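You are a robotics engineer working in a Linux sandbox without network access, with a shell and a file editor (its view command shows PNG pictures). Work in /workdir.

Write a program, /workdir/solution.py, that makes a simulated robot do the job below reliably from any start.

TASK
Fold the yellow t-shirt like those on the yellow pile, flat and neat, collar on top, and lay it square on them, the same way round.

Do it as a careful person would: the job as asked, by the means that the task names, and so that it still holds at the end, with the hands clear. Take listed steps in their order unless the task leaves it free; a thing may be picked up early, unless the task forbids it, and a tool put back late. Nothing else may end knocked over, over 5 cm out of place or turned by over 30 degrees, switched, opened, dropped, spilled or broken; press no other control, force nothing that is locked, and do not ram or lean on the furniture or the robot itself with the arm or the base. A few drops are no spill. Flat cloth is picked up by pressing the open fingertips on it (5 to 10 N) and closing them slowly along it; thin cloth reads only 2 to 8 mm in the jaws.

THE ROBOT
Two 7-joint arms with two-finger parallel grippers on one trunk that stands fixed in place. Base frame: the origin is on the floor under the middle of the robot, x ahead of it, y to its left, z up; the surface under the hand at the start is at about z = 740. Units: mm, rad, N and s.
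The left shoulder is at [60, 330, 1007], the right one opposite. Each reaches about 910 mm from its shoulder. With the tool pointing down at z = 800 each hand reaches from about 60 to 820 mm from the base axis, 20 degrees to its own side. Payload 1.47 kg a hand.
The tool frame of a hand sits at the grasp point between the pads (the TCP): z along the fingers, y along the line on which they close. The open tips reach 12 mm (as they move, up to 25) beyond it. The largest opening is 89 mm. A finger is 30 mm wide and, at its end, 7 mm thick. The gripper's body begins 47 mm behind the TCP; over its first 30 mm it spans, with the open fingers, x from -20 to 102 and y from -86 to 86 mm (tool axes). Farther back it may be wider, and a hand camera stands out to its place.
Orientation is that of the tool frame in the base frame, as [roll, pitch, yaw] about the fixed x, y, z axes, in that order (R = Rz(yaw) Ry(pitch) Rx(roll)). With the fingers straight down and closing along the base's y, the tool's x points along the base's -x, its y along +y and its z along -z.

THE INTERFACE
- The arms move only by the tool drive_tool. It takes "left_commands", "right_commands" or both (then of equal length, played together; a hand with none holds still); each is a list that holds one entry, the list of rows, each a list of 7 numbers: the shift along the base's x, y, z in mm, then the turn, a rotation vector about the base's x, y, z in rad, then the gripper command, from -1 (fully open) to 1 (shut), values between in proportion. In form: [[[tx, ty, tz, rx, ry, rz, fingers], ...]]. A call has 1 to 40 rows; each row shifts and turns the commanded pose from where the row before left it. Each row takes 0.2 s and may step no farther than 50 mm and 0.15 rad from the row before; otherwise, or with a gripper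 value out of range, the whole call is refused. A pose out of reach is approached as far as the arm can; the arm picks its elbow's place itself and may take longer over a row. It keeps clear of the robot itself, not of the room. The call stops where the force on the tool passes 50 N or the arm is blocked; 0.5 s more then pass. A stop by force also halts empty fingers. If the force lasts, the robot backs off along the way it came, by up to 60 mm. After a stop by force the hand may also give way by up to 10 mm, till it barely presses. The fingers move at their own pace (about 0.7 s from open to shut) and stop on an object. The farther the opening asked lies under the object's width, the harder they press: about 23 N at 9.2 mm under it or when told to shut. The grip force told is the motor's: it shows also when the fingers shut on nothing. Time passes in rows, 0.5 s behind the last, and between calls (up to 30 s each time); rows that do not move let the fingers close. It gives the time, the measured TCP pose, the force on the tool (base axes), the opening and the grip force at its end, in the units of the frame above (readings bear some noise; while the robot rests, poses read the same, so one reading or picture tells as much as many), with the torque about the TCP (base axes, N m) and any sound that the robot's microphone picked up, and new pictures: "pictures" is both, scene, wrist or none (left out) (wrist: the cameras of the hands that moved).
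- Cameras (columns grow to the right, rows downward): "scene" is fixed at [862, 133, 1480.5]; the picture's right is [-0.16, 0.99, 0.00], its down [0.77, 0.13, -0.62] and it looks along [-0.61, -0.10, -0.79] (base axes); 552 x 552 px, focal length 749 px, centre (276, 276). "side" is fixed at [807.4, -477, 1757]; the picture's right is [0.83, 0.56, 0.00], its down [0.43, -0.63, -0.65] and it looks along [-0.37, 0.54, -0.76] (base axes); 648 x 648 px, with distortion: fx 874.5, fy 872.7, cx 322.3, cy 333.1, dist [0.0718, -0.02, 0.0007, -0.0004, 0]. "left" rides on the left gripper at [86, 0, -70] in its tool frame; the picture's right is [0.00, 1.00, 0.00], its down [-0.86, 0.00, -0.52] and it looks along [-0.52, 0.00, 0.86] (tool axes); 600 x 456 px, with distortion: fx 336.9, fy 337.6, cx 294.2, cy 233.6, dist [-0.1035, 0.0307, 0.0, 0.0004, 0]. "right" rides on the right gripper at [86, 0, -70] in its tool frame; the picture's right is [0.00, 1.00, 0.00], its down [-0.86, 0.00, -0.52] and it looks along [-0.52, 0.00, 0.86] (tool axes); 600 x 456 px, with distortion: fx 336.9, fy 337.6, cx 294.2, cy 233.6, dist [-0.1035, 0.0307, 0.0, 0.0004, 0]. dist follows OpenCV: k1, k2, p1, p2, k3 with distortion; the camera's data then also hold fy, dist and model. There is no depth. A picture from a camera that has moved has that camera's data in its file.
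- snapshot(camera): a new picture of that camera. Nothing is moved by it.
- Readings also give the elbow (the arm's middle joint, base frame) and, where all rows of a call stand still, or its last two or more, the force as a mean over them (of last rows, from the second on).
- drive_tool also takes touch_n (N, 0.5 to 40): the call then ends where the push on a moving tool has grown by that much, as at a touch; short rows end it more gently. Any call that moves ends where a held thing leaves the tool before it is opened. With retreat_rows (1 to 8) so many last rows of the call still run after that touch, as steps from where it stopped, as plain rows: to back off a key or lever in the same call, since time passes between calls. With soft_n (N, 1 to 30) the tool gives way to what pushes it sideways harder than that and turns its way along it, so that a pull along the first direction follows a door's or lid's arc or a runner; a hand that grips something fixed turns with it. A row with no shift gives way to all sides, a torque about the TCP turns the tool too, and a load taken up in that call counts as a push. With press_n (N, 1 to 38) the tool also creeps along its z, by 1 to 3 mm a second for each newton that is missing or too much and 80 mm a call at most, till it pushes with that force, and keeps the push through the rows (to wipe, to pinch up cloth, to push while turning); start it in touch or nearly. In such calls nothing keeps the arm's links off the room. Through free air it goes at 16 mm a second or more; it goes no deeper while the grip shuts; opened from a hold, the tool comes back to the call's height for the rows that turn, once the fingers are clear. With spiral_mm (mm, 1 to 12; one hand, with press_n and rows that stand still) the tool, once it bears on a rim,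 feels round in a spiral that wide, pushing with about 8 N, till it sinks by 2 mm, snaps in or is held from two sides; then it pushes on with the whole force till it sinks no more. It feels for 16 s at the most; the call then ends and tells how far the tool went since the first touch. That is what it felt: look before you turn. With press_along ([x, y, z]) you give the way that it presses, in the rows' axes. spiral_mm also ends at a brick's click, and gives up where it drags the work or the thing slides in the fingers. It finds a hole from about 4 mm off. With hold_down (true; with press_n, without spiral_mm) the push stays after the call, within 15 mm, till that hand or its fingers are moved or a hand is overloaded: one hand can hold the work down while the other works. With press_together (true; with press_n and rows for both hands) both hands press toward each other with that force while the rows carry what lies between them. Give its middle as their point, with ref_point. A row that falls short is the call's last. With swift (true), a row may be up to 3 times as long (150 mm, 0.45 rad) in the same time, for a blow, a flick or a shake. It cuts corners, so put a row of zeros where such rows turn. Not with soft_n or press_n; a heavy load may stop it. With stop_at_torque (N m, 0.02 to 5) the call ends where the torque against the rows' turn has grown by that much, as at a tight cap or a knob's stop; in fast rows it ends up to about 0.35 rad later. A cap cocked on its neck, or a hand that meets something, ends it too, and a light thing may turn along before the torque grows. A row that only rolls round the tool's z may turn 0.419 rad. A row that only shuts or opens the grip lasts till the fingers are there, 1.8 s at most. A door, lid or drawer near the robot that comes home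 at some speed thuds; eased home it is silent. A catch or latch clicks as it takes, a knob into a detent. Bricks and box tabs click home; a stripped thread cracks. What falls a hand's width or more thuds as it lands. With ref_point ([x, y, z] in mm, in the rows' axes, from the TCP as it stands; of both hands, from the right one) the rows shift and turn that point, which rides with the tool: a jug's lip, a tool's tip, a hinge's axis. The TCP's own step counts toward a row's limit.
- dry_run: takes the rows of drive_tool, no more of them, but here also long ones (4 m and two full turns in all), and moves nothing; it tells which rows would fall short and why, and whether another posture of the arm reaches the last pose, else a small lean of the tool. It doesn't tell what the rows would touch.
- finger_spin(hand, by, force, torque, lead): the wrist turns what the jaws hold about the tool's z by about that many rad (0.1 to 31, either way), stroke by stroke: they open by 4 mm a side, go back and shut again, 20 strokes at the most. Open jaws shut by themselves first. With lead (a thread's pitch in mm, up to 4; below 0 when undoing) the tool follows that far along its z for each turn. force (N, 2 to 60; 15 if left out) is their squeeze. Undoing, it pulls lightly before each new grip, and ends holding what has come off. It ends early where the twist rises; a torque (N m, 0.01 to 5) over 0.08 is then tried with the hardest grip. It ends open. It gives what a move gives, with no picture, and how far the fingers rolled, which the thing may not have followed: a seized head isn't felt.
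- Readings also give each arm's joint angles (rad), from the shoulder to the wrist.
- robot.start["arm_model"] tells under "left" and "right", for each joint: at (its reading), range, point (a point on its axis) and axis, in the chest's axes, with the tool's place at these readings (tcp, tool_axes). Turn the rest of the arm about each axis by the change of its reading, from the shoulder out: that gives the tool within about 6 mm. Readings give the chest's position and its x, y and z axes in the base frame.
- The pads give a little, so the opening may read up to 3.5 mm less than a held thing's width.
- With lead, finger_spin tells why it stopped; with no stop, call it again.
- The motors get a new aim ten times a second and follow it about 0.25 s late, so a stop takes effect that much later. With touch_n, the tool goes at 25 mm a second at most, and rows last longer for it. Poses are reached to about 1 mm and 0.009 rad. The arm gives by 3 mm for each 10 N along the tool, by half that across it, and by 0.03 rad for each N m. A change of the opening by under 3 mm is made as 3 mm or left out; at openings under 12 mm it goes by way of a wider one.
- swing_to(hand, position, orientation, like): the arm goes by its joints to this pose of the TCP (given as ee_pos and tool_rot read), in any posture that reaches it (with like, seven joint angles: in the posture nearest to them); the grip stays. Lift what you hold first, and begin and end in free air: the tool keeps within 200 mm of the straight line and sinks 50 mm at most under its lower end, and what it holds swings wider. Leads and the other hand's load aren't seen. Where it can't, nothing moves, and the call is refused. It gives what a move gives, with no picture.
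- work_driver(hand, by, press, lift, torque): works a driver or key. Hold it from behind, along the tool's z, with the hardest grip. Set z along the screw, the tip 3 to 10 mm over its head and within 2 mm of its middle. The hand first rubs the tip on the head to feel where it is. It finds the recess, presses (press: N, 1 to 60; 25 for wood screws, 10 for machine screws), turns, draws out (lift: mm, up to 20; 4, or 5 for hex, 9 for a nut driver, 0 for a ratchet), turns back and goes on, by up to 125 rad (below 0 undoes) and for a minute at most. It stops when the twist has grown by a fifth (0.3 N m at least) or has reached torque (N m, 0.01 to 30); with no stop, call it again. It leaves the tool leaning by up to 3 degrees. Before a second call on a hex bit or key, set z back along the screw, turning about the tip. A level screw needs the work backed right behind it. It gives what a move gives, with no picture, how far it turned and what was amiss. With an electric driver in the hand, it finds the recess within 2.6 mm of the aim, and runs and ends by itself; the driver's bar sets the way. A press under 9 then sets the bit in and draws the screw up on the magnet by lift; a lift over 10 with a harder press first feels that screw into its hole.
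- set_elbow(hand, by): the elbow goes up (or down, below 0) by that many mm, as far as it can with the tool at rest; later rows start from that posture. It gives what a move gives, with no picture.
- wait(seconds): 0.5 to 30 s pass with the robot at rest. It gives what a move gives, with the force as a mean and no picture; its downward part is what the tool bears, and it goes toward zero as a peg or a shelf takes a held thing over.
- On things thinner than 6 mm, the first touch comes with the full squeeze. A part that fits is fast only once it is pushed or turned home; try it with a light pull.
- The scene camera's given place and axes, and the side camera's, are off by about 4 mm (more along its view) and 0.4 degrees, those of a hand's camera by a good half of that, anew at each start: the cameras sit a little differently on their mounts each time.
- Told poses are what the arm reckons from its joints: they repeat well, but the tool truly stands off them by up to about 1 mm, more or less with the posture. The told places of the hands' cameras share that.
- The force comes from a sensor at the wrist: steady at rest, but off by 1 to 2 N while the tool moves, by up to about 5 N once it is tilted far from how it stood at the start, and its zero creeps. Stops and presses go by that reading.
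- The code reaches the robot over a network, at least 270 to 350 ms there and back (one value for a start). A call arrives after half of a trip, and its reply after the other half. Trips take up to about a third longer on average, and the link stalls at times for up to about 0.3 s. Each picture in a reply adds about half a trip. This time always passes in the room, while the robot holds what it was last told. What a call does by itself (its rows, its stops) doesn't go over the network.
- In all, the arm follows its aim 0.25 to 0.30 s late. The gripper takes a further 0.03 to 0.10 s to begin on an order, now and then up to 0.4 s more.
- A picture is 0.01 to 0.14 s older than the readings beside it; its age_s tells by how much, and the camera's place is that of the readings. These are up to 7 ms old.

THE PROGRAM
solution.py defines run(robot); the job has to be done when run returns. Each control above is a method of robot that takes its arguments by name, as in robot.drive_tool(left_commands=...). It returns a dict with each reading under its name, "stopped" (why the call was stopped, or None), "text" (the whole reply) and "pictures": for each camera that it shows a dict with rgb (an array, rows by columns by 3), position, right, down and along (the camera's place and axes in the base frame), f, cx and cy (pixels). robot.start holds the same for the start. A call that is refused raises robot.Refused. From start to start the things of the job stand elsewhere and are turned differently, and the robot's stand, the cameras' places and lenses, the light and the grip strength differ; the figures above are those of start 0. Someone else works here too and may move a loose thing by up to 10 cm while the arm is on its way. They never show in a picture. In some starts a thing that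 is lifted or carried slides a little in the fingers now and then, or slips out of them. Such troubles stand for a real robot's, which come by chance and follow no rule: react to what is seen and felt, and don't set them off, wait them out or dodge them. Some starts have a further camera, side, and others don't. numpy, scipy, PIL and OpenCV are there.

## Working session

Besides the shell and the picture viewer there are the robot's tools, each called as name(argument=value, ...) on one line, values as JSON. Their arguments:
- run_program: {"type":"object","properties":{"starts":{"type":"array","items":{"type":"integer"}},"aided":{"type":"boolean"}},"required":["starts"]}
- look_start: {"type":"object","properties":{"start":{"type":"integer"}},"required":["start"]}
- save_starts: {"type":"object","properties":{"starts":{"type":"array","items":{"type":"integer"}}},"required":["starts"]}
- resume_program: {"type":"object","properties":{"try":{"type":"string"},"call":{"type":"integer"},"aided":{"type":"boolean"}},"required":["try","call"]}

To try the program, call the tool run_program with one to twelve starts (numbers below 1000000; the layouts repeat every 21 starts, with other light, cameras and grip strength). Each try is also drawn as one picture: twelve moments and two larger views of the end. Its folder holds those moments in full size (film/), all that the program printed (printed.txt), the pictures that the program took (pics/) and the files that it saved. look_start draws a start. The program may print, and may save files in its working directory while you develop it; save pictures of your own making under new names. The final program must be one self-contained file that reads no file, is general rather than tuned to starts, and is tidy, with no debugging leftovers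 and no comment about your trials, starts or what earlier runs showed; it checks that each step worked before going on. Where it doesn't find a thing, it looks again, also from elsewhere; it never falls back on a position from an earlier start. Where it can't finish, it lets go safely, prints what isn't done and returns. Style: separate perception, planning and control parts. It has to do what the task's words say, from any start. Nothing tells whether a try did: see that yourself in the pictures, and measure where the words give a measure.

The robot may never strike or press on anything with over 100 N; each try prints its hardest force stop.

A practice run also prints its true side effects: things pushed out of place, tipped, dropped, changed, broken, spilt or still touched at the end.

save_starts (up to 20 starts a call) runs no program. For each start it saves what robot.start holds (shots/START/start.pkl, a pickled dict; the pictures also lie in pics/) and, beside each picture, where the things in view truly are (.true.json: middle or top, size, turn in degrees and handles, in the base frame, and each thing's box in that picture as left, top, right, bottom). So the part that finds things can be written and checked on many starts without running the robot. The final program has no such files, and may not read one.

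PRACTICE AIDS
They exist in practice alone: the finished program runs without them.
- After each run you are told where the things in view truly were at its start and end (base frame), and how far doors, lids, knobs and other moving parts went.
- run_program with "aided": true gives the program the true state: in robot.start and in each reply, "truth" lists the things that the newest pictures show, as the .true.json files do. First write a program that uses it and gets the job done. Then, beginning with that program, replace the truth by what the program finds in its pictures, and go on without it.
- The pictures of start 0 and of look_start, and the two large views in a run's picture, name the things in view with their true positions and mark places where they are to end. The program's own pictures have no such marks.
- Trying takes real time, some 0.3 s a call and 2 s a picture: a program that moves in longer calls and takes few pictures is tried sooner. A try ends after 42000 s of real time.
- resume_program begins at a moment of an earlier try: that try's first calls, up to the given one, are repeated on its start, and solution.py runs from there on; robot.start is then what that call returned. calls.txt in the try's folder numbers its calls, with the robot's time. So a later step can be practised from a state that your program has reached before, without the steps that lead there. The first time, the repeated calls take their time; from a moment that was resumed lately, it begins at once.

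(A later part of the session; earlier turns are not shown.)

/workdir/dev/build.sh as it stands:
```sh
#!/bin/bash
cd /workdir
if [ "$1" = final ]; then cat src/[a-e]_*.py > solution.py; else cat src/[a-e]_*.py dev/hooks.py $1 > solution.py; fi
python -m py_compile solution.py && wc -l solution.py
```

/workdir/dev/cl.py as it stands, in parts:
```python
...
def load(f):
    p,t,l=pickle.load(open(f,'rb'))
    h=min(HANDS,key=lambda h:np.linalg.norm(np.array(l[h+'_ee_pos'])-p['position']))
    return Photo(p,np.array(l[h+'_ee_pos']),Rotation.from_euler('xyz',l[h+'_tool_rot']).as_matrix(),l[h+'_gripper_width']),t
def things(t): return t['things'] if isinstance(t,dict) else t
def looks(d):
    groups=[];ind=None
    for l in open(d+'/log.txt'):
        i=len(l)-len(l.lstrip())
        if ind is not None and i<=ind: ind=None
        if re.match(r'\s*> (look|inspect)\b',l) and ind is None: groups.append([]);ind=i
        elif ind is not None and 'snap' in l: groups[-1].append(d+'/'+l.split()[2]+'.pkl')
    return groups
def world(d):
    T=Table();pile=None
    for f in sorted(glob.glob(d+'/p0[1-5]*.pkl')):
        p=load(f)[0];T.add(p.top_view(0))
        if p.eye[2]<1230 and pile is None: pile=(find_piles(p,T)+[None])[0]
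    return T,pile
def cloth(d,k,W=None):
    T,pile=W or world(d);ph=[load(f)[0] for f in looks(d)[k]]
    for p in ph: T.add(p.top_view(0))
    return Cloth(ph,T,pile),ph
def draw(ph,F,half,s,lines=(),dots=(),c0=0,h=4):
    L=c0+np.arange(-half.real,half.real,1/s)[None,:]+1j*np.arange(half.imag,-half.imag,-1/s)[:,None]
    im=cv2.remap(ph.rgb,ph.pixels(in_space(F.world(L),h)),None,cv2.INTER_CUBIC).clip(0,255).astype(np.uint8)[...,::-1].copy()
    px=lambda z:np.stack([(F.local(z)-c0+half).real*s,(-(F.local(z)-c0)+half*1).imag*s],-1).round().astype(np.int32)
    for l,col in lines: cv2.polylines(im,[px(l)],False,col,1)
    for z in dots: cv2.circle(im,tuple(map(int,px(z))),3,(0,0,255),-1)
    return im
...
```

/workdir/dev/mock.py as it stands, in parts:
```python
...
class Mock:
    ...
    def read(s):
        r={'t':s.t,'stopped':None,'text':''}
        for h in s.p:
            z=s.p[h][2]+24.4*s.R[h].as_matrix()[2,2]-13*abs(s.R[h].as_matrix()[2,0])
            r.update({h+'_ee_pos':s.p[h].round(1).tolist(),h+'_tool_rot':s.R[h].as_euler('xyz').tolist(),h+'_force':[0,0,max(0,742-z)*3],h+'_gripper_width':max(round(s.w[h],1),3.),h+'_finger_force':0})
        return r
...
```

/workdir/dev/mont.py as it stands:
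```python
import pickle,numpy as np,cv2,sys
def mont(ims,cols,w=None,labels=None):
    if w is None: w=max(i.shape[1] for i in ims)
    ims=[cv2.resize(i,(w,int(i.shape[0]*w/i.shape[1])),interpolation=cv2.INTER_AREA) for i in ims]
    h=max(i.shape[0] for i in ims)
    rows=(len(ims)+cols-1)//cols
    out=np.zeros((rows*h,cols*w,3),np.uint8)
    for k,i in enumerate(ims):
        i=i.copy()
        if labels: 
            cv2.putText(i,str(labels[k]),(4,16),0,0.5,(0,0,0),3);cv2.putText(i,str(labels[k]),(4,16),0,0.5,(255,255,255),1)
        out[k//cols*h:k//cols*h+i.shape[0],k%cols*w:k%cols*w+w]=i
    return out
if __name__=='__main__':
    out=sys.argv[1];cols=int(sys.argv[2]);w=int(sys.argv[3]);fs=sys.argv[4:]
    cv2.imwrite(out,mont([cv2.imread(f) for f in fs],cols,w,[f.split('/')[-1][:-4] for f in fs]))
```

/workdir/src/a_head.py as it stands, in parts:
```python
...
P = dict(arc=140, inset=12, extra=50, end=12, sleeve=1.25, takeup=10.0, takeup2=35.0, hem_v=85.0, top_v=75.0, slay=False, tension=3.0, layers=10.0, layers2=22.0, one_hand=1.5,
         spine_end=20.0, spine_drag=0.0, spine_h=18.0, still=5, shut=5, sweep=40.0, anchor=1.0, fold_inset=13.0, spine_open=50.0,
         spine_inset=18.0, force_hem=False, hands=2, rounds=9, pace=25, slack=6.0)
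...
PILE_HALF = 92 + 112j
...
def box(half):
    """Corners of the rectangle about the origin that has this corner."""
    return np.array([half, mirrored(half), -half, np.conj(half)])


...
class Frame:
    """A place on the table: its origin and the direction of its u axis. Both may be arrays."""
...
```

```bash
cd /workdir && tail -22 runs/012_start7/log.txt | cut -c1-230; ls runs/012_start7/pics runs/012_start7/film
```

```text
  > take {l:P[(478,-58) h0 yaw4 lean0.65@4] r:P[(611,-50) h0 yaw4 lean0.00@0]} 34.00 12.00 (-1,17)
    #11 drive11 t=281.3/1262 l:[464.  -58.9 936.7]F[0.4 1.3 0. ]w33.6 r:[611.2 -50.6 934.3]F[0.  0.1 0.2]w34.0  
    #12 drive2 t=282.7/1263 l:[463.4 -58.8 877.6]F[0.5 1.2 0.1]w33.6 r:[609.7 -49.6 874.4]F[-0.3  0.  -0.1]w34.0  
    #13 snap p05_left open=0.49
    changed 0.00
    #14 snap p06_right open=0.49
    changed 0.00
    #15 drive2 t=285.4/1266 l:[463.5 -58.1 824. ]F[0.1 1.1 0.3]w33.6 r:[612.2 -49.7 822. ]F[-0.2  0.   0. ]w34.0  
    #16 drive5 t=288.1/1273 l:[464.2 -58.4 778.8]F[0.2 1.2 0.2]w33.6 r:[611.  -49.4 775.6]F[-0.1  0.   0.7]w34.0  
    #17 drive10 t=291.0/1334 l:[463.6 -43.7 771.5]F[ 0.1 -0.3  5. ]w6.0 r:[612.1 -33.1 769.8]F[-0.6 -1.9  7.1]w7.6  
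  #18 drive33 t=299.3/1524 l:[ 640.6 -134.3 1225.3]F[-0.5  1.1  0.9]w3.2 r:[ 664.1 -282.8 1227. ]F[ 2.5 -1.6  0.1]w4.0  
  #19 snap p07_scene open=0.09
  #20 drive40 t=308.8/1792 l:[ 574.2 -158.7  875.3]F[-0.4  1.   1.3]w3.2 r:[ 605.4 -303.8  878.3]F[ 1.4 -1.   0.2]w4.0  
  #21 drive5 t=310.7/1855 l:[ 618.8 -148.5  827.8]F[-0.5  0.6  1.7]w3.2 r:[ 648.7 -290.8  828.1]F[ 0.9 -0.5  1.4]w4.0  
  #22 drive3 t=312.1/1905 l:[ 635.3 -144.7  825.1]F[-0.4  1.1  0.6]w34.0 r:[ 664.7 -287.4  826.8]F[ 0.6 -1.5  1.7]w34.0  
  #23 drive7 t=315.2/1971 l:[ 665.  -135.8  936.4]F[-0.6  1.1  0.5]w34.0 r:[ 696.4 -278.9  936.7]F[ 1.5 -1.1  0.3]w34.0  
< deliver_strip True
> inspect
  #24 drive15 t=319.2/1975 l:[ 345.9  370.1 1145.8]F[0.2 0.7 0.1]w88.8 r:[ 513.2 -258.8 1084.4]F[ 1.3 -0.9 -0.2]w88.8  
  #25 drive1 t=320.2/1976 r:[ 513.5 -258.5 1084.5]F[ 1.1 -0.9  0.1]w88.8  
  #26 snap p08_right open=0.24
< inspect True
runs/012_start7/film:
00_0s.png
01_20s.png
02_45s.png
03_68s.png
04_92s.png
05_120s.png
06_146s.png
07_178s.png
08_211s.png
09_251s.png
10_299s.png
11_321s.png

runs/012_start7/pics:
129_left.json
129_left.png
130_right.json
130_right.png
133_right.json
133_right.png
136_left.json
136_left.png
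140_left.json
140_left.png
141_right.json
141_right.png
147_scene.json
147_scene.png
155_right.json
155_right.png
```

View /workdir/runs/012_start7/film.png

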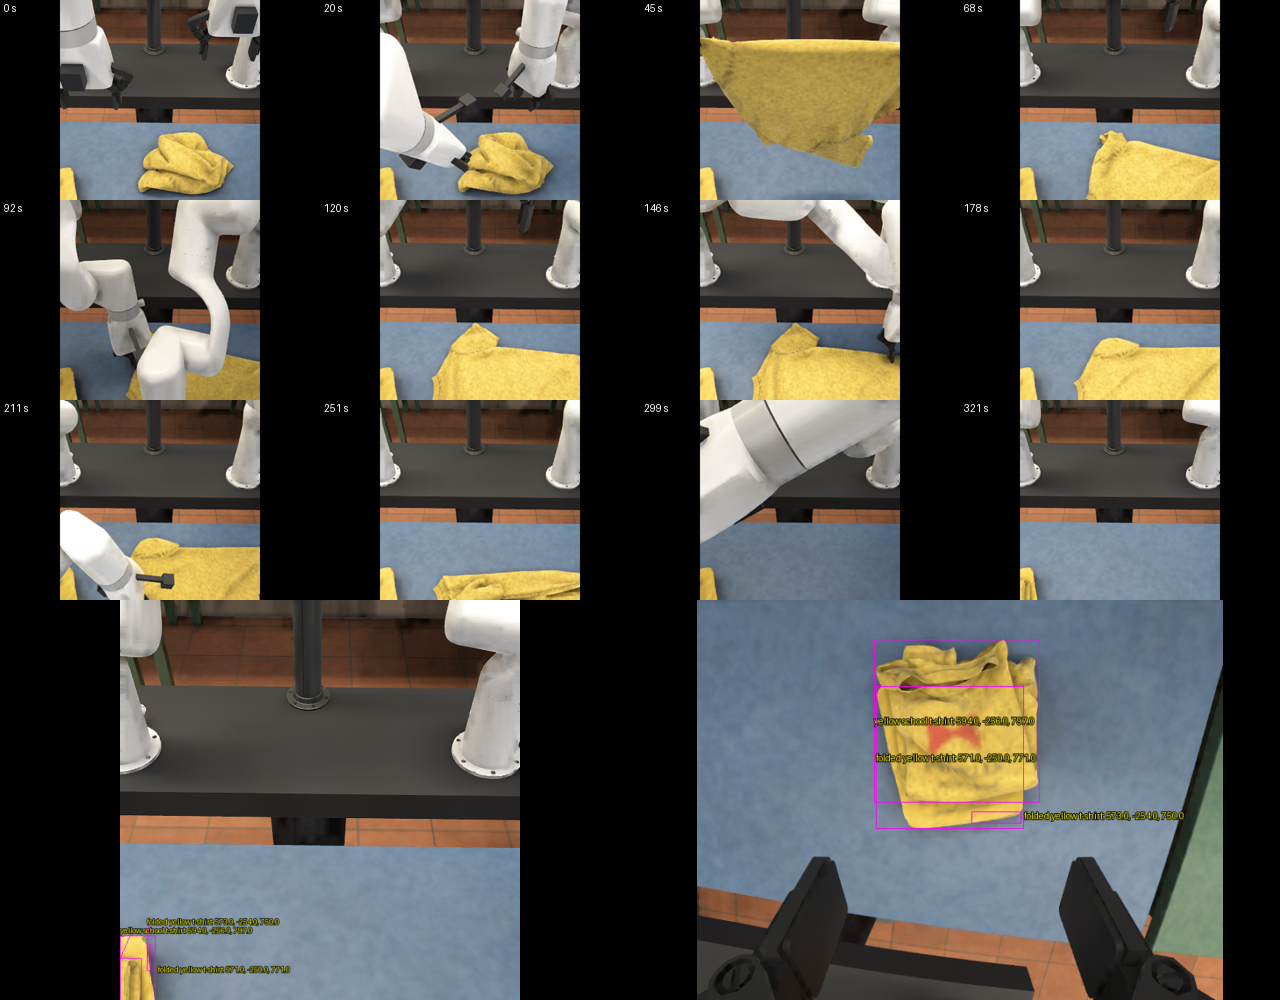

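```bash
cd /workdir && cat > dev/v3.py <<'EOF'
def variant(robot):
    P.update(slay=False, rounds=2, takeup2=40.0, fold_inset=13.0, layers2=20.0)
EOF
dev/build.sh dev/v3.py
```

```text
1244 solution.py
```

resume_program(try="011_start7", call=98, aided=true)

```text
start 7: the program ran to its end; ended at 358 s after 43 calls; force stops 0; side effects: none; picture: runs/013_start7/film.png
truly, at the start (base frame, mm): yellow school t-shirt middle [425.0, 92.0, 766.0], its own corners (two of the hem, then the upper outer ends) [[441.0, 81.0, 741.0], [422.0, 145.0, 741.0], [409.0, 185.0, 745.0], [471.0, 4.0, 741.0]], the middle of its top edge [453.0, 203.0, 741.0], 24% lying open; folded yellow t-shirt middle [571.0, -250.0, 771.0], turned -73.0 degrees; folded yellow t-shirt middle [573.0, -254.0, 750.0], turned -75.0 degrees
truly, at the end (base frame, mm): yellow school t-shirt middle [542.0, -253.0, 794.0], its own corners (two of the hem, then the upper outer ends) [[582.0, -188.0, 787.0], [617.0, -278.0, 784.0], [613.0, -268.0, 792.0], [575.0, -163.0, 791.0]], the middle of its top edge [673.0, -213.0, 783.0], 30% lying open; folded yellow t-shirt middle [571.0, -250.0, 771.0], turned -73.0 degrees; folded yellow t-shirt middle [573.0, -254.0, 750.0], turned -75.0 degrees
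```

```bash
cd /workdir && grep -v "changed\|snap" runs/013_start7/log.txt | tail -42 | cut -c1-270; cat > dev/fin.py <<'EOF'
"""fin.py dirs... : every look of the packet and the inspection, close up"""
exec(open('dev/cl.py').read())
ims=[];lab=[]
for d in sys.argv[2:]:
    d='runs/'+d;W=world(d);L=looks(d)
    for k in map(int,sys.argv[1].split(',')):
        if not -len(L)<=k<len(L) or not L[k]: continue
        ph,t=load(L[k][0]);s=[x for x in things(t or []) if 'school' in x['name']]
        c,_=cloth(d,k,W);rim=np.append(box(PILE_HALF),PILE_HALF)
        if ph.eye[2]<1230: ims.append(draw(ph,W[1],170+170j,1.4,[(W[1].world(rim),(255,255,255))],h=58,dots=[complex(*q[:2]) for q in s[0]['own_corners']+[s[0]['neck']]] if s else []))
        else: ims.append(draw(ph,Frame(c.middle,-1j),238+238j,1.,h=10))
        lab.append(d[5:]+f' {k}')
cv2.imwrite('view/a.png',mont(ims,4,476,lab))
EOF
python dev/fin.py -3,-2,-1 013_start7
```

```text
> fold Form
  folds [0.64]
  fold [(57,-424) (-63,-427)] [(60,-64) (-66,-61)] {l:P[(584,346) h0 yaw3 lean0.00@0] r:P[(464,336) h0 yaw18 lean0.80@18]}
  > take {l:P[(584,346) h0 yaw3 lean0.00@0] r:P[(464,336) h0 yaw18 lean0.80@18]} thickness=10.00 shift=(1,-17)
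    #11 drive17 t=281.7/23 l:[584.2 346.  935.1]F[ 0.2  0.6 -0.4]w33.6 r:[449.4 329.6 937.6]F[ 2.9 -2.2 -0.4]w34.0  
    #12 drive2 t=283.7/25 l:[584.5 347.6 874.3]F[ 0.3  0.5 -0.3]w33.6 r:[446.9 331.4 875.2]F[ 2.7 -2.3 -0.5]w34.0  
    #15 drive2 t=286.4/28 l:[583.4 346.  819.1]F[-0.2  0.5 -0.5]w33.6 r:[447.2 330.2 821.9]F[ 2.9 -2.5 -0.7]w34.0  
    #16 drive5 t=289.2/49 l:[585.4 346.6 774.7]F[0.3 0.5 0.1]w33.6 r:[447.9 329.7 776.4]F[ 2.9 -2.2 -0.3]w34.0  
    #17 drive10 t=292.7/133 l:[588.  330.9 768.7]F[0.5 2.4 5.8]w3.2 r:[449.9 315.3 772.3]F[ 3.2 -0.7  5.5]w2.4  
  #18 drive33 t=300.4/325 l:[607.9 -20.8 781.1]F[-0.1  1.1  0.4]w3.2 r:[467.4 -29.2 782.3]F[ 3.  -1.3  1.6]w2.4  
  #19 drive3 t=302.0/369 l:[609.7 -36.  784.4]F[ 0.2  0.5 -0.6]w34.4 r:[468.3 -44.  787.1]F[ 2.5 -1.9  0. ]w33.6  
  #20 drive6 t=304.1/410 l:[611.1 -67.4 893.3]F[ 0.4  0.7 -1.2]w34.0 r:[470.6 -76.2 897. ]F[ 2.4 -1.8 -0.2]w33.6  
< fold True
> find_pile
  #21 drive13 t=308.4/413 l:[ 346.9  368.6 1147.1]F[0.2 0.7 0. ]w88.8 r:[ 513.5 -257.7 1085.2]F[ 1.1 -0.9  0.1]w88.8  
  #22 drive1 t=309.5/414 r:[ 513.5 -257.7 1085.1]F[ 1.2 -0.8  0. ]w88.8  
< find_pile F[(571,-250) -73]
> look
  #24 drive6 t=313.0/418 l:[ 478.9  161.4 1215. ]F[0. 1. 0.]w88.8 r:[ 346.  -369.6 1146.2]F[ 0.6 -0.2  0.4]w88.8  
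  #25 drive1 t=314.9/420 l:[ 478.9  159.9 1214.8]F[0.  0.9 0.1]w88.8  
form F[(550,-92) -170] 237.77 {1: np.float64(87.00576035057516), -1: np.float64(94.76030859764782)}
> deliver Form
  delivery [left right] 0.48
  delivery [left] 0.20
  delivery [right] 0.03
  deliver {l:P[(450,114) h0 yaw10 lean0.80@10] r:P[(585,134) h0 yaw10 lean0.20@10]} {l:P[(677,-146) h289 yaw-72 lean0.80@-72] r:P[(717,-276) h289 yaw-72 lean0.30@-6]} {l:P[(449,-216) h59 yaw-72 lean0.70@-75] r:P[(490,-346) h59 yaw-72 lean0.30@0]}
  > take {l:P[(450,114) h0 yaw10 lean0.80@10] r:P[(585,134) h0 yaw10 lean0.20@10]} 50.00 20.00
    #27 drive14 t=321.1/426 l:[432.8 111.1 936.2]F[0.4 1.3 0.3]w50.0 r:[580.8 131.9 936.5]F[ 0.5 -0.5  0.1]w50.0  
    #28 drive2 t=323.3/428 l:[432.6 111.1 876.5]F[0.2 1.3 0.5]w50.0 r:[579.5 134.3 877.2]F[ 0.6 -0.6  0.1]w50.0  
    #31 drive2 t=325.8/432 l:[433.4 111.4 831.1]F[0.3 1.3 0.4]w50.0 r:[580.  134.  830.7]F[ 0.4 -0.3  0.1]w50.0  
    #32 drive5 t=328.7/450 l:[432.6 111.5 786.6]F[0.3 1.3 0.5]w50.0 r:[579.7 132.8 786.9]F[ 0.6 -0.5  0.2]w50.0  
    #33 drive10 t=333.4/569 l:[432.4 111.  772.7]F[0.  0.6 5.3]w7.2 r:[580.6 134.7 775.6]F[ 0.  -0.3  5.7]w8.0  
  #34 drive24 t=339.3/768 l:[ 671.5 -129.1 1052.5]F[-0.1  0.5  0.5]w4.8 r:[ 708.7 -277.  1052.1]F[0.6 0.  0. ]w7.2  
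  #38 drive25 t=347.0/1062 l:[ 444.2 -200.4  827.3]F[0.  0.6 1.1]w4.8 r:[ 482.1 -346.   826.7]F[1.1 0.2 0.5]w7.2  
  #39 drive3 t=348.5/1113 l:[ 429.6 -205.7  826.1]F[-0.5  1.1  0.6]w34.0 r:[ 465.9 -351.2  826.2]F[ 0.8 -0.7  0.3]w34.4  
  #40 drive6 t=351.4/1159 l:[ 398.8 -214.9  936.9]F[-0.6  1.   0.8]w34.0 r:[ 437.2 -360.4  935.4]F[ 0.9 -0.8  0.3]w34.4  
< deliver True
> inspect
  #41 drive15 t=356.1/1163 l:[ 345.9  369.1 1145.4]F[ 0.   0.7 -0.1]w88.4 r:[ 513.1 -258.3 1085.1]F[ 0.9 -1.   0.1]w88.8  
  #42 drive1 t=357.2/1164 r:[ 513.2 -258.3 1085.2]F[ 0.9 -1.1  0. ]w88.8  
  top (1,9) 0.27
< inspect True
```

View /workdir/view/a.png

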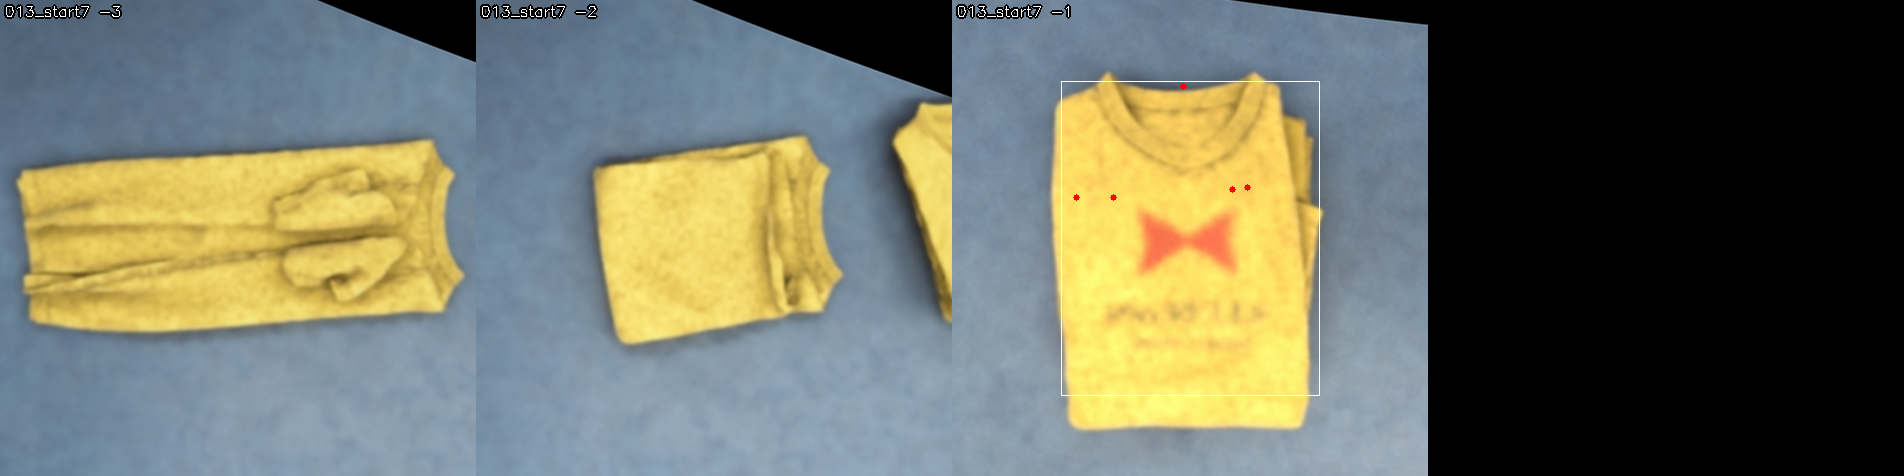

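```bash
cd /workdir; ls; ls src dev; wc -l src/*; cat src/a_head.py src/b_see.py
```

```text
__pycache__
dev
pics
runs
shots
solution.py
src
start0
view
dev:
build.sh
cache.py
cl.py
e1.py
e2.py
e3.py
e4.py
e5.py
e6.py
feas.py
fin.py
hooks.py
lay.py
lib.py
mock.py
mock_script.py
mont.py
msum.sh
ov.py
sheet.py
show.py
src_v1
sum.sh
t16.py
t2.py
t3.py
t4.py
t5.py
t_pile.py
t_see.py
t_tip.py
v1.py
v2.py
v3.py

src:
a_head.py
b_see.py
c_plan.py
d_ctrl.py
e_job.py
   92 src/a_head.py
  321 src/b_see.py
  340 src/c_plan.py
  133 src/d_ctrl.py
  298 src/e_job.py
 1184 total
"""Spread the crumpled t-shirt, fold it like those on the pile and lay it on them.

Points on the table are complex numbers, x + iy in the base frame, in mm.
A shirt's own frame has u across it and v towards its collar, written u + iv.
"""
from dataclasses import dataclass

import cv2
import numpy as np
from scipy import ndimage
from scipy.spatial import cKDTree
from scipy.spatial.transform import Rotation

P = dict(arc=140, inset=12, extra=50, end=12, sleeve=1.25, takeup=10.0, takeup2=35.0, hem_v=85.0, top_v=75.0, slay=False, tension=3.0, layers=10.0, layers2=22.0, one_hand=1.5,
         spine_end=20.0, spine_drag=0.0, spine_h=18.0, still=5, shut=5, sweep=40.0, anchor=1.0, fold_inset=13.0, spine_open=50.0,
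         spine_inset=18.0, force_hem=False, hands=2, rounds=9, pace=25, slack=6.0)
HANDS = ("left", "right")
TABLE_Z = 740.0
PILE_HEIGHT = 41.0

# Right half of the flat shirt's outline, from the middle of the neck to the middle of the hem.
HALF_SHIRT = np.array([-13j, 15 - 12j, 30 - 9j, 40 - 5.5j, 49 - 0.5j, 54, 58 - 2.5j, 64 - 8j, 72 - 12.5j, 90 - 20j,
                       115 - 32j, 140 - 45j, 170 - 63j, 200 - 86j, 242 - 131j, 190 - 197j, 157 - 168j, 153 - 418j, -422j])
SHIRT_LENGTH = 421.0
HEM_HALF = 152.0

# A folded shirt of the pile, about its middle, and the red bow printed on it.
PILE_HALF = 92 + 112j
BOW_PLACE = -5.0 - 11.0j
BOW_AREA = 1450.0


class Setback(Exception):
    """A step did not work; the job goes on from a fresh look at the shirt."""


# ======================================================================================
# Geometry
# ======================================================================================

def unit(z):
    return z / np.maximum(np.abs(z), 1e-9)


def pairs(z):
    """Complex points as an array of (x, y)."""
    return np.stack([np.real(z), np.imag(z)], -1)


def in_space(z, height):
    """Complex points at a height over the table as an array of (x, y, z)."""
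    return np.stack(np.broadcast_arrays(np.real(z), np.imag(z), TABLE_Z + height), -1)


def mirrored(z):
    """The same place on the other half of the shirt."""
    return -np.conj(z)


def box(half):
    """Corners of the rectangle about the origin that has this corner."""
    return np.array([half, mirrored(half), -half, np.conj(half)])


def resampled(line, step):
    """Evenly spaced points along a polyline."""
    run = np.concatenate([[0], np.cumsum(np.abs(np.diff(line)))])
    at = np.arange(0, run[-1], step)
    return np.interp(at, run, line.real) + 1j * np.interp(at, run, line.imag)


@dataclass
class Frame:
    """A place on the table: its origin and the direction of its u axis. Both may be arrays."""
    origin: complex
    turn: complex

    def world(self, local):
        return self.origin + self.turn * local

    def local(self, world):
        return (world - self.origin) / self.turn


def best_frame(local, world, weight=None):
    """The frame that brings the local points nearest to the world points (over the last axis)."""
    weight = np.ones(np.shape(local)[-1]) if weight is None else weight
    a = np.average(local, -1, weight)
    b = np.average(world, -1, weight)
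    turn = unit(np.sum(weight * np.conj(local - a[..., None]) * (world - b[..., None]), -1))
    return Frame(b - turn * a, turn)


# ======================================================================================
# Perception
# ======================================================================================

CELL = 2.0
MAP_CORNER = 100 - 1000j
MAP_SHAPE = (550, 1000)
MAP = MAP_CORNER + CELL * (np.arange(MAP_SHAPE[0])[:, None] + 1j * np.arange(MAP_SHAPE[1]))
STEP = 2.0  # spacing of the points of an outline


def cells(z):
    """Row and column of the map for points on the table."""
    z = (z - MAP_CORNER) / CELL
    return (np.clip(np.rint(np.real(z)).astype(int), 0, MAP_SHAPE[0] - 1),
            np.clip(np.rint(np.imag(z)).astype(int), 0, MAP_SHAPE[1] - 1))


def hull_mask(points):
    mask = np.zeros(MAP_SHAPE, np.uint8)
    corners = np.stack(cells(points)[::-1], -1).astype(np.int32)
    return cv2.fillConvexPoly(mask, cv2.convexHull(corners), 1) > 0


def morphed(mask, operation, size):
    shape = cv2.getStructuringElement(cv2.MORPH_ELLIPSE, (size, size))
    return cv2.morphologyEx(mask.astype(np.uint8), operation, shape) > 0


def depth_in(mask):
    """How far each cell lies inside the mask, in mm; below zero outside it."""
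    inner = cv2.distanceTransform(mask.astype(np.uint8), cv2.DIST_L2, 5)
    outer = cv2.distanceTransform((~mask).astype(np.uint8), cv2.DIST_L2, 5)
    return CELL * np.where(mask, inner - 0.5, 0.5 - outer)


def blobs(mask, least_area):
    """Connected parts of a mask, the largest first."""
    count, labels, stats, _ = cv2.connectedComponentsWithStats(mask.astype(np.uint8))
    areas = stats[1:, cv2.CC_STAT_AREA] * CELL ** 2
    return [labels == i + 1 for i in np.argsort(-areas) if areas[i] >= least_area]


class Photo:
    """A hand camera's picture, which can be laid out on the map at any height over the table."""

    def __init__(self, picture, tcp, axes, opening):
        self.picture = picture
        self.eye = np.asarray(picture["position"], float)
        self.rgb = cv2.GaussianBlur(picture["rgb"].astype(np.float32), (0, 0), 0.7)
        self.clear = np.ones(self.rgb.shape[:2], np.uint8)
        tip = finger_reach(opening) + 3
        for side in (-1, 1):
            finger = [(x, side * (opening / 2 + y), z) for x in (-18, 18)
                      for y, z in ((-4, tip), (12, tip), (-4, -55), (48, -55), (48, -30))]
            outline = cv2.convexHull(self.pixels(tcp + np.array(finger) @ axes.T).astype(np.int32))
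            cv2.fillConvexPoly(self.clear, outline, 0)

    def pixels(self, points):
        p = self.picture
        ray = points - self.eye
        depth = np.maximum(ray @ p["along"], 1.0)
        x = np.clip(ray @ p["right"] / depth, -1.4, 1.4)
        y = np.clip(ray @ p["down"] / depth, -1.4, 1.4)
        k1, k2, p1, p2, k3 = p.get("dist", np.zeros(5))
        r2 = x * x + y * y
        gain = 1 + r2 * (k1 + r2 * (k2 + r2 * k3))
        column = p["f"] * (x * gain + 2 * p1 * x * y + p2 * (r2 + 2 * x * x)) + p["cx"]
        row = p.get("fy", p["f"]) * (y * gain + p1 * (r2 + 2 * y * y) + 2 * p2 * x * y) + p["cy"]
        return np.stack([column, row], -1).astype(np.float32)

    def top_view(self, height):
        at = self.pixels(in_space(MAP, height))
        return TopView(cv2.remap(self.rgb, at, None, cv2.INTER_LINEAR, borderMode=cv2.BORDER_REPLICATE),
                       cv2.remap(self.clear, at, None, cv2.INTER_NEAREST) > 0)

    def hidden_by(self, corners, height):
        """The part of the table that a block with these corners covers or hides."""
        foot = self.eye[0] + 1j * self.eye[1]
        above = self.eye[2] - TABLE_Z
        return hull_mask(np.concatenate([corners, foot + (corners - foot) * above / (above - height)]))


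class TopView:
    """Colours on the map, sorted into yellow cloth, red print and blue table."""

    def __init__(self, rgb, seen):
        self.rgb, self.seen = rgb, seen
        r, g, b = np.moveaxis(rgb, -1, 0) + 1.0
        self.warmth = (r - b) / (r + b)
        warm = seen & (self.warmth > 0.15) & (r > 45)
        green = g / r
        yellowish = warm & (green > 0.72) & (green < 1.1)
        usual = np.median(green[yellowish]) if yellowish.sum() > 2000 else 0.85
        self.yellow = warm & (green > 0.82 * usual) & (green < 1.1)
        self.red = warm & (green < 0.74 * usual)
        self.blue = seen & (self.warmth < -0.05) & (b > g) & (b > 45)


class Table:
    """The part of the table top that has been seen so far."""

    def __init__(self):
        self.top = np.zeros(MAP_SHAPE, bool)
        self.margins = None

    def add(self, view):
        for part in blobs(morphed(view.blue, cv2.MORPH_OPEN, 11), 60000)[:1]:
            self.top = hull_mask(MAP[morphed(self.top | part, cv2.MORPH_GRADIENT, 3) & (self.top | part)])
            self.margins = depth_in(self.top)

    def margin(self, points):
        """How far points lie inside the table's edge."""
        return self.margins[cells(points)]


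def find_piles(photo, table, height=PILE_HEIGHT):
    """Frames of all that looks like a folded shirt at this height: a whole bow on a rectangle of cloth."""
    view = photo.top_view(height)
    found = []
    for bow in blobs(morphed(view.red & table.top, cv2.MORPH_CLOSE, 3), 0.7 * BOW_AREA):
        points = MAP[bow]
        if len(points) * CELL ** 2 > 1.35 * BOW_AREA or not view.seen[morphed(bow, cv2.MORPH_DILATE, 5)].all():
            continue
        across = np.sqrt(unit(np.mean((points - points.mean()) ** 2)))
        frames = [Frame(points.mean() - turn * BOW_PLACE, turn) for turn in (across, -across)]
        lettering = (np.arange(-50, 51, 2)[:, None] + 1j * np.arange(-76, -52, 2)).ravel()
        if not all(view.seen[cells(frame.world(lettering))].mean() > 0.9 for frame in frames):
            continue
        frame = min(frames, key=lambda f: np.percentile(view.warmth[cells(f.world(lettering))], 15))
        rim = np.append(box(PILE_HALF), PILE_HALF)
        inside, outside = (cells(frame.world(resampled(rim * scale, 4))) for scale in (0.75, 1.35))
        if view.blue[inside].mean() < 0.03 and view.yellow[outside].mean() < 0.45:
            found.append(frame)
    return found


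@dataclass
class Form:
    """A shirt that lies square with its back up, flat or on its way to being folded."""
    frame: Frame
    length: float
    folded: dict  # for each side (1 or -1) that is folded in, how far its fold lies from the middle line


class Cloth:
    """The loose shirt as it lies on the table, from one or more pictures."""

    def __init__(self, photos, table, pile):
        cloth, red, known, behind_pile = (np.zeros(MAP_SHAPE, bool) for _ in range(4))
        self.pile_corners = pile.world(box(PILE_HALF + 12 + 12j))
        for photo in photos:
            view = photo.top_view(4.0)
            hidden = photo.hidden_by(self.pile_corners, PILE_HEIGHT)
            new = view.seen & ~hidden & ~known
            cloth |= new & view.yellow
            red |= new & view.red & table.top
            known |= new
            behind_pile |= hidden
        parts = blobs(morphed(cloth & (table.margins > -40), cv2.MORPH_OPEN, 3), 6000)
        parts = [part for part in parts if table.top[part].mean() > 0.4]
        self.found = bool(parts)
        if not self.found:
            return
        self.mask = ndimage.binary_fill_holes(morphed(parts[0] | (red & hull_mask(MAP[parts[0]])), cv2.MORPH_CLOSE, 3))
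        self.depths = depth_in(self.mask)
        self.area = self.mask.sum() * CELL ** 2
        self.middle = MAP[self.mask].mean()
        self.print_area = (red & self.mask).sum() * CELL ** 2
        self.unseen = MAP[morphed(self.mask, cv2.MORPH_DILATE, 5) & ~known & ~behind_pile]
        self.outline = self.traced()
        self.tree = cKDTree(pairs(self.outline))

    def traced(self):
        """The outline, clockwise as seen from above."""
        contours, _ = cv2.findContours(self.mask.astype(np.uint8), cv2.RETR_EXTERNAL, cv2.CHAIN_APPROX_NONE)
        columns, rows = max(contours, key=len)[:, 0].T
        line = ndimage.gaussian_filter1d(MAP[rows, columns], 1.0, mode="wrap")
        if np.sum(np.imag(np.conj(line) * np.roll(line, -1))) > 0:
            line = line[::-1]
        line = line + 0.5j * CELL * unit(np.roll(line, -1) - np.roll(line, 1))
        return resampled(np.append(line, line[0]), STEP)

    def depth(self, points):
        """How far points lie inside the outline."""
        return self.depths[cells(points)]

    def nearest(self, points):
        """Indices of the outline's points that are nearest to these."""
        return self.tree.query(pairs(points))[1]

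    def along(self, index, run=0.0):
        """The outline's point so many mm clockwise from the one with this index."""
        return self.outline[(index + np.rint(np.divide(run, STEP)).astype(int)) % len(self.outline)]

    def inward(self, index, span=16.0):
        """The direction into the cloth at a point of the outline."""
        return -1j * unit(self.along(index, span) - self.along(index, -span))

    def tips(self):
        """Indices of the corners that stand out of the outline."""
        index = np.arange(len(self.outline))
        before, after = self.outline - self.along(index, -36), self.along(index, 36) - self.outline
        bend = -np.angle(after / before)
        peaks = bend == ndimage.maximum_filter1d(bend, 25, mode="wrap")
        return index[peaks & (bend > 0.7)]

    def settle(self, shape, frame):
        """Move a frame so that its shape lies on the outline; gives the frame and the misfit."""
        for _ in range(20):
            index = self.nearest(frame.world(shape))
            gaps = np.abs(self.along(index) - frame.world(shape))
            frame = best_frame(shape, self.along(index), 1 / (1 + (gaps / 6) ** 2))
        askew = np.angle(-1j * frame.turn * (shape[6:] - shape[:-6]) / self.inward(index[3:-3], 6))
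        return frame, float(np.sqrt(np.mean(gaps ** 2) + np.mean((10 * askew) ** 2)))

    def collar(self):
        """The shirt's frame as its collar gives it, if the collar lies out in the open."""
        runs = self.along(np.arange(len(self.outline))[:, None], STEP * np.arange(len(COLLAR_SHAPE)))
        frames = best_frame(COLLAR_SHAPE, runs)
        rough = np.abs(frames.origin[:, None] + frames.turn[:, None] * COLLAR_SHAPE - runs).mean(1)
        dips = np.flatnonzero(rough == ndimage.minimum_filter1d(rough, 15, mode="wrap"))
        fits = [self.settle(COLLAR_SHAPE, Frame(frames.origin[i], frames.turn[i])) for i in dips[np.argsort(rough[dips])[:8]]]
        fits = [fit for fit in fits if fit[1] < 3.1 and self.depth(fit[0].world(CHEST)).min() > 0]
        return min(fits, key=lambda fit: fit[1])[0] if fits else None

    def hem(self):
        """The hem's corners, right and left as seen with the collar upward, if the hem lies out in the open."""
        found = []
        tips = self.tips()
        for first in tips:
            for second in tips:
                right, left = self.along(first), self.along(second)
                run = STEP * ((second - first) % len(self.outline))
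                if not 1.7 * HEM_HALF < abs(right - left) < 2.2 * HEM_HALF or run > 1.2 * abs(right - left):
                    continue
                frame = Frame((right + left) / 2, unit(right - left))
                edge = frame.local(self.along(first, np.arange(0, run, 10))).imag
                up = np.arange(40, 170, 20)
                sides = np.append(frame.local(self.along(first, -up)), mirrored(frame.local(self.along(second, up))))
                misfit = max(np.abs(edge).max(), 0.7 * np.abs(sides.real - abs(right - left) / 2).max())
                if misfit < 26 and sides.imag.min() > 15:
                    found.append((misfit, right, left))
        return min(found, key=lambda hem: hem[0])[1:] if found else None

    def edge(self, frame, side, levels):
        """How far the cloth reaches to one side of a frame at these values of v."""
        local = frame.local(self.outline)
        near = np.abs(local.imag - np.asarray(levels)[..., None]) < 3
        return np.where(near, side * local.real, 0).max(-1)

    def end(self, frame, across):
        """The lowest v that the cloth reaches at these values of u."""
        return -self.edge(Frame(frame.origin, -1j * frame.turn), 1, across)

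    def form(self):
        """How far the folding has come, or None if the shirt does not lie square with its back up."""
        collar = self.collar()
        if collar is None or self.print_area > 150:
            return None
        length = -np.median(self.end(collar, np.arange(-60, 61, 15)))
        if min(abs(length - SHIRT_LENGTH), abs(length - 2 * PILE_HALF.imag)) > 22:
            return None
        levels = np.linspace(-55, 30 - length, 15)
        folds = {}
        for side in (1, -1):
            reach = self.edge(collar, side, levels)
            slope, offset = np.polyfit(levels, reach, 1)
            if np.abs(offset + slope * levels - reach).max() < 11 and abs(slope) < 0.15 and abs(reach[:4].mean() - PILE_HALF.real) < 22:
                folds[side] = -side * slope
        if folds:
            frame = Frame(collar.origin, collar.turn * np.exp(1j * np.mean(list(folds.values()))))
        else:
            hem = self.hem()
            if hem is None:
                return None
            frame = Frame(collar.origin, -1j * unit(collar.origin - np.mean(hem)))
            if max(abs(np.angle(collar.turn / frame.turn)), abs(np.angle((hem[0] - hem[1]) / frame.turn))) > 0.13:
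                return None
        for side in {1, -1} - set(folds):
            trunk = side * TRUNK_SIDE.real + 1j * TRUNK_SIDE.imag
            if self.depth(frame.world(trunk)).min() < -10 or self.edge(frame, side, [-280, -330, -380]).max() > HEM_HALF + 25:
                return None
        return Form(frame, length, {side: self.edge(frame, side, levels).mean() for side in folds})

    def corner_grip(self, frame, side, inset):
        """A place so far (u + iv) inside a lower corner, in the frame."""
        local = frame.local(self.outline)
        local = local[local.imag < local.imag.min() + 90]
        corner = local[np.argmax(side * local.real - local.imag)]
        reach = self.edge(frame, side, corner.imag + max(inset.imag, 18))
        return side * (reach - inset.real) + 1j * (self.end(frame, corner.real - side * max(inset.real, 18)) + inset.imag)

    def sleeve_grip(self, frame, side, inset):
        """A place so far inside the upper edge of a sleeve, in the frame."""
        local = frame.local(self.outline)
        index = np.argmax(side * local.real + P["sleeve"] * local.imag)
        return frame.local(self.along(index) + inset * self.inward(index))

    def still_at(self, photo, point):
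        """Whether a closer picture shows the cloth about this point where it was."""
        view = photo.top_view(4.0)
        near = (np.abs(MAP - point) < 110) & ~photo.hidden_by(self.pile_corners, PILE_HEIGHT)
        changed = (view.blue & (self.depths > 14)) | (view.yellow & (self.depths < -26))
        note("changed", float((near & changed).sum() * CELL ** 2))
        return (near & changed).sum() * CELL ** 2 < 900


def both_halves(half):
    """A stretch of outline from the right half of it, which begins on the shirt's middle line."""
    return np.concatenate([mirrored(half[:0:-1]), half])


HALF_SHAPE = resampled(HALF_SHIRT, STEP)
SHIRT_SHAPE = both_halves(HALF_SHAPE)
FOOTPRINT = SHIRT_SHAPE[::20]
COLLAR_SHAPE = both_halves(HALF_SHAPE[:43])
CHEST = both_halves(np.array([-190j, 60 - 170j, 70 - 110j, 70 - 50j]))
TRUNK_SIDE = np.array([-15j, 54, 90 - 21j, 120 - 38j, 138 - 80j, 142 - 170j, 140 - 250j, 138 - 330j, 130 - 395j])
```

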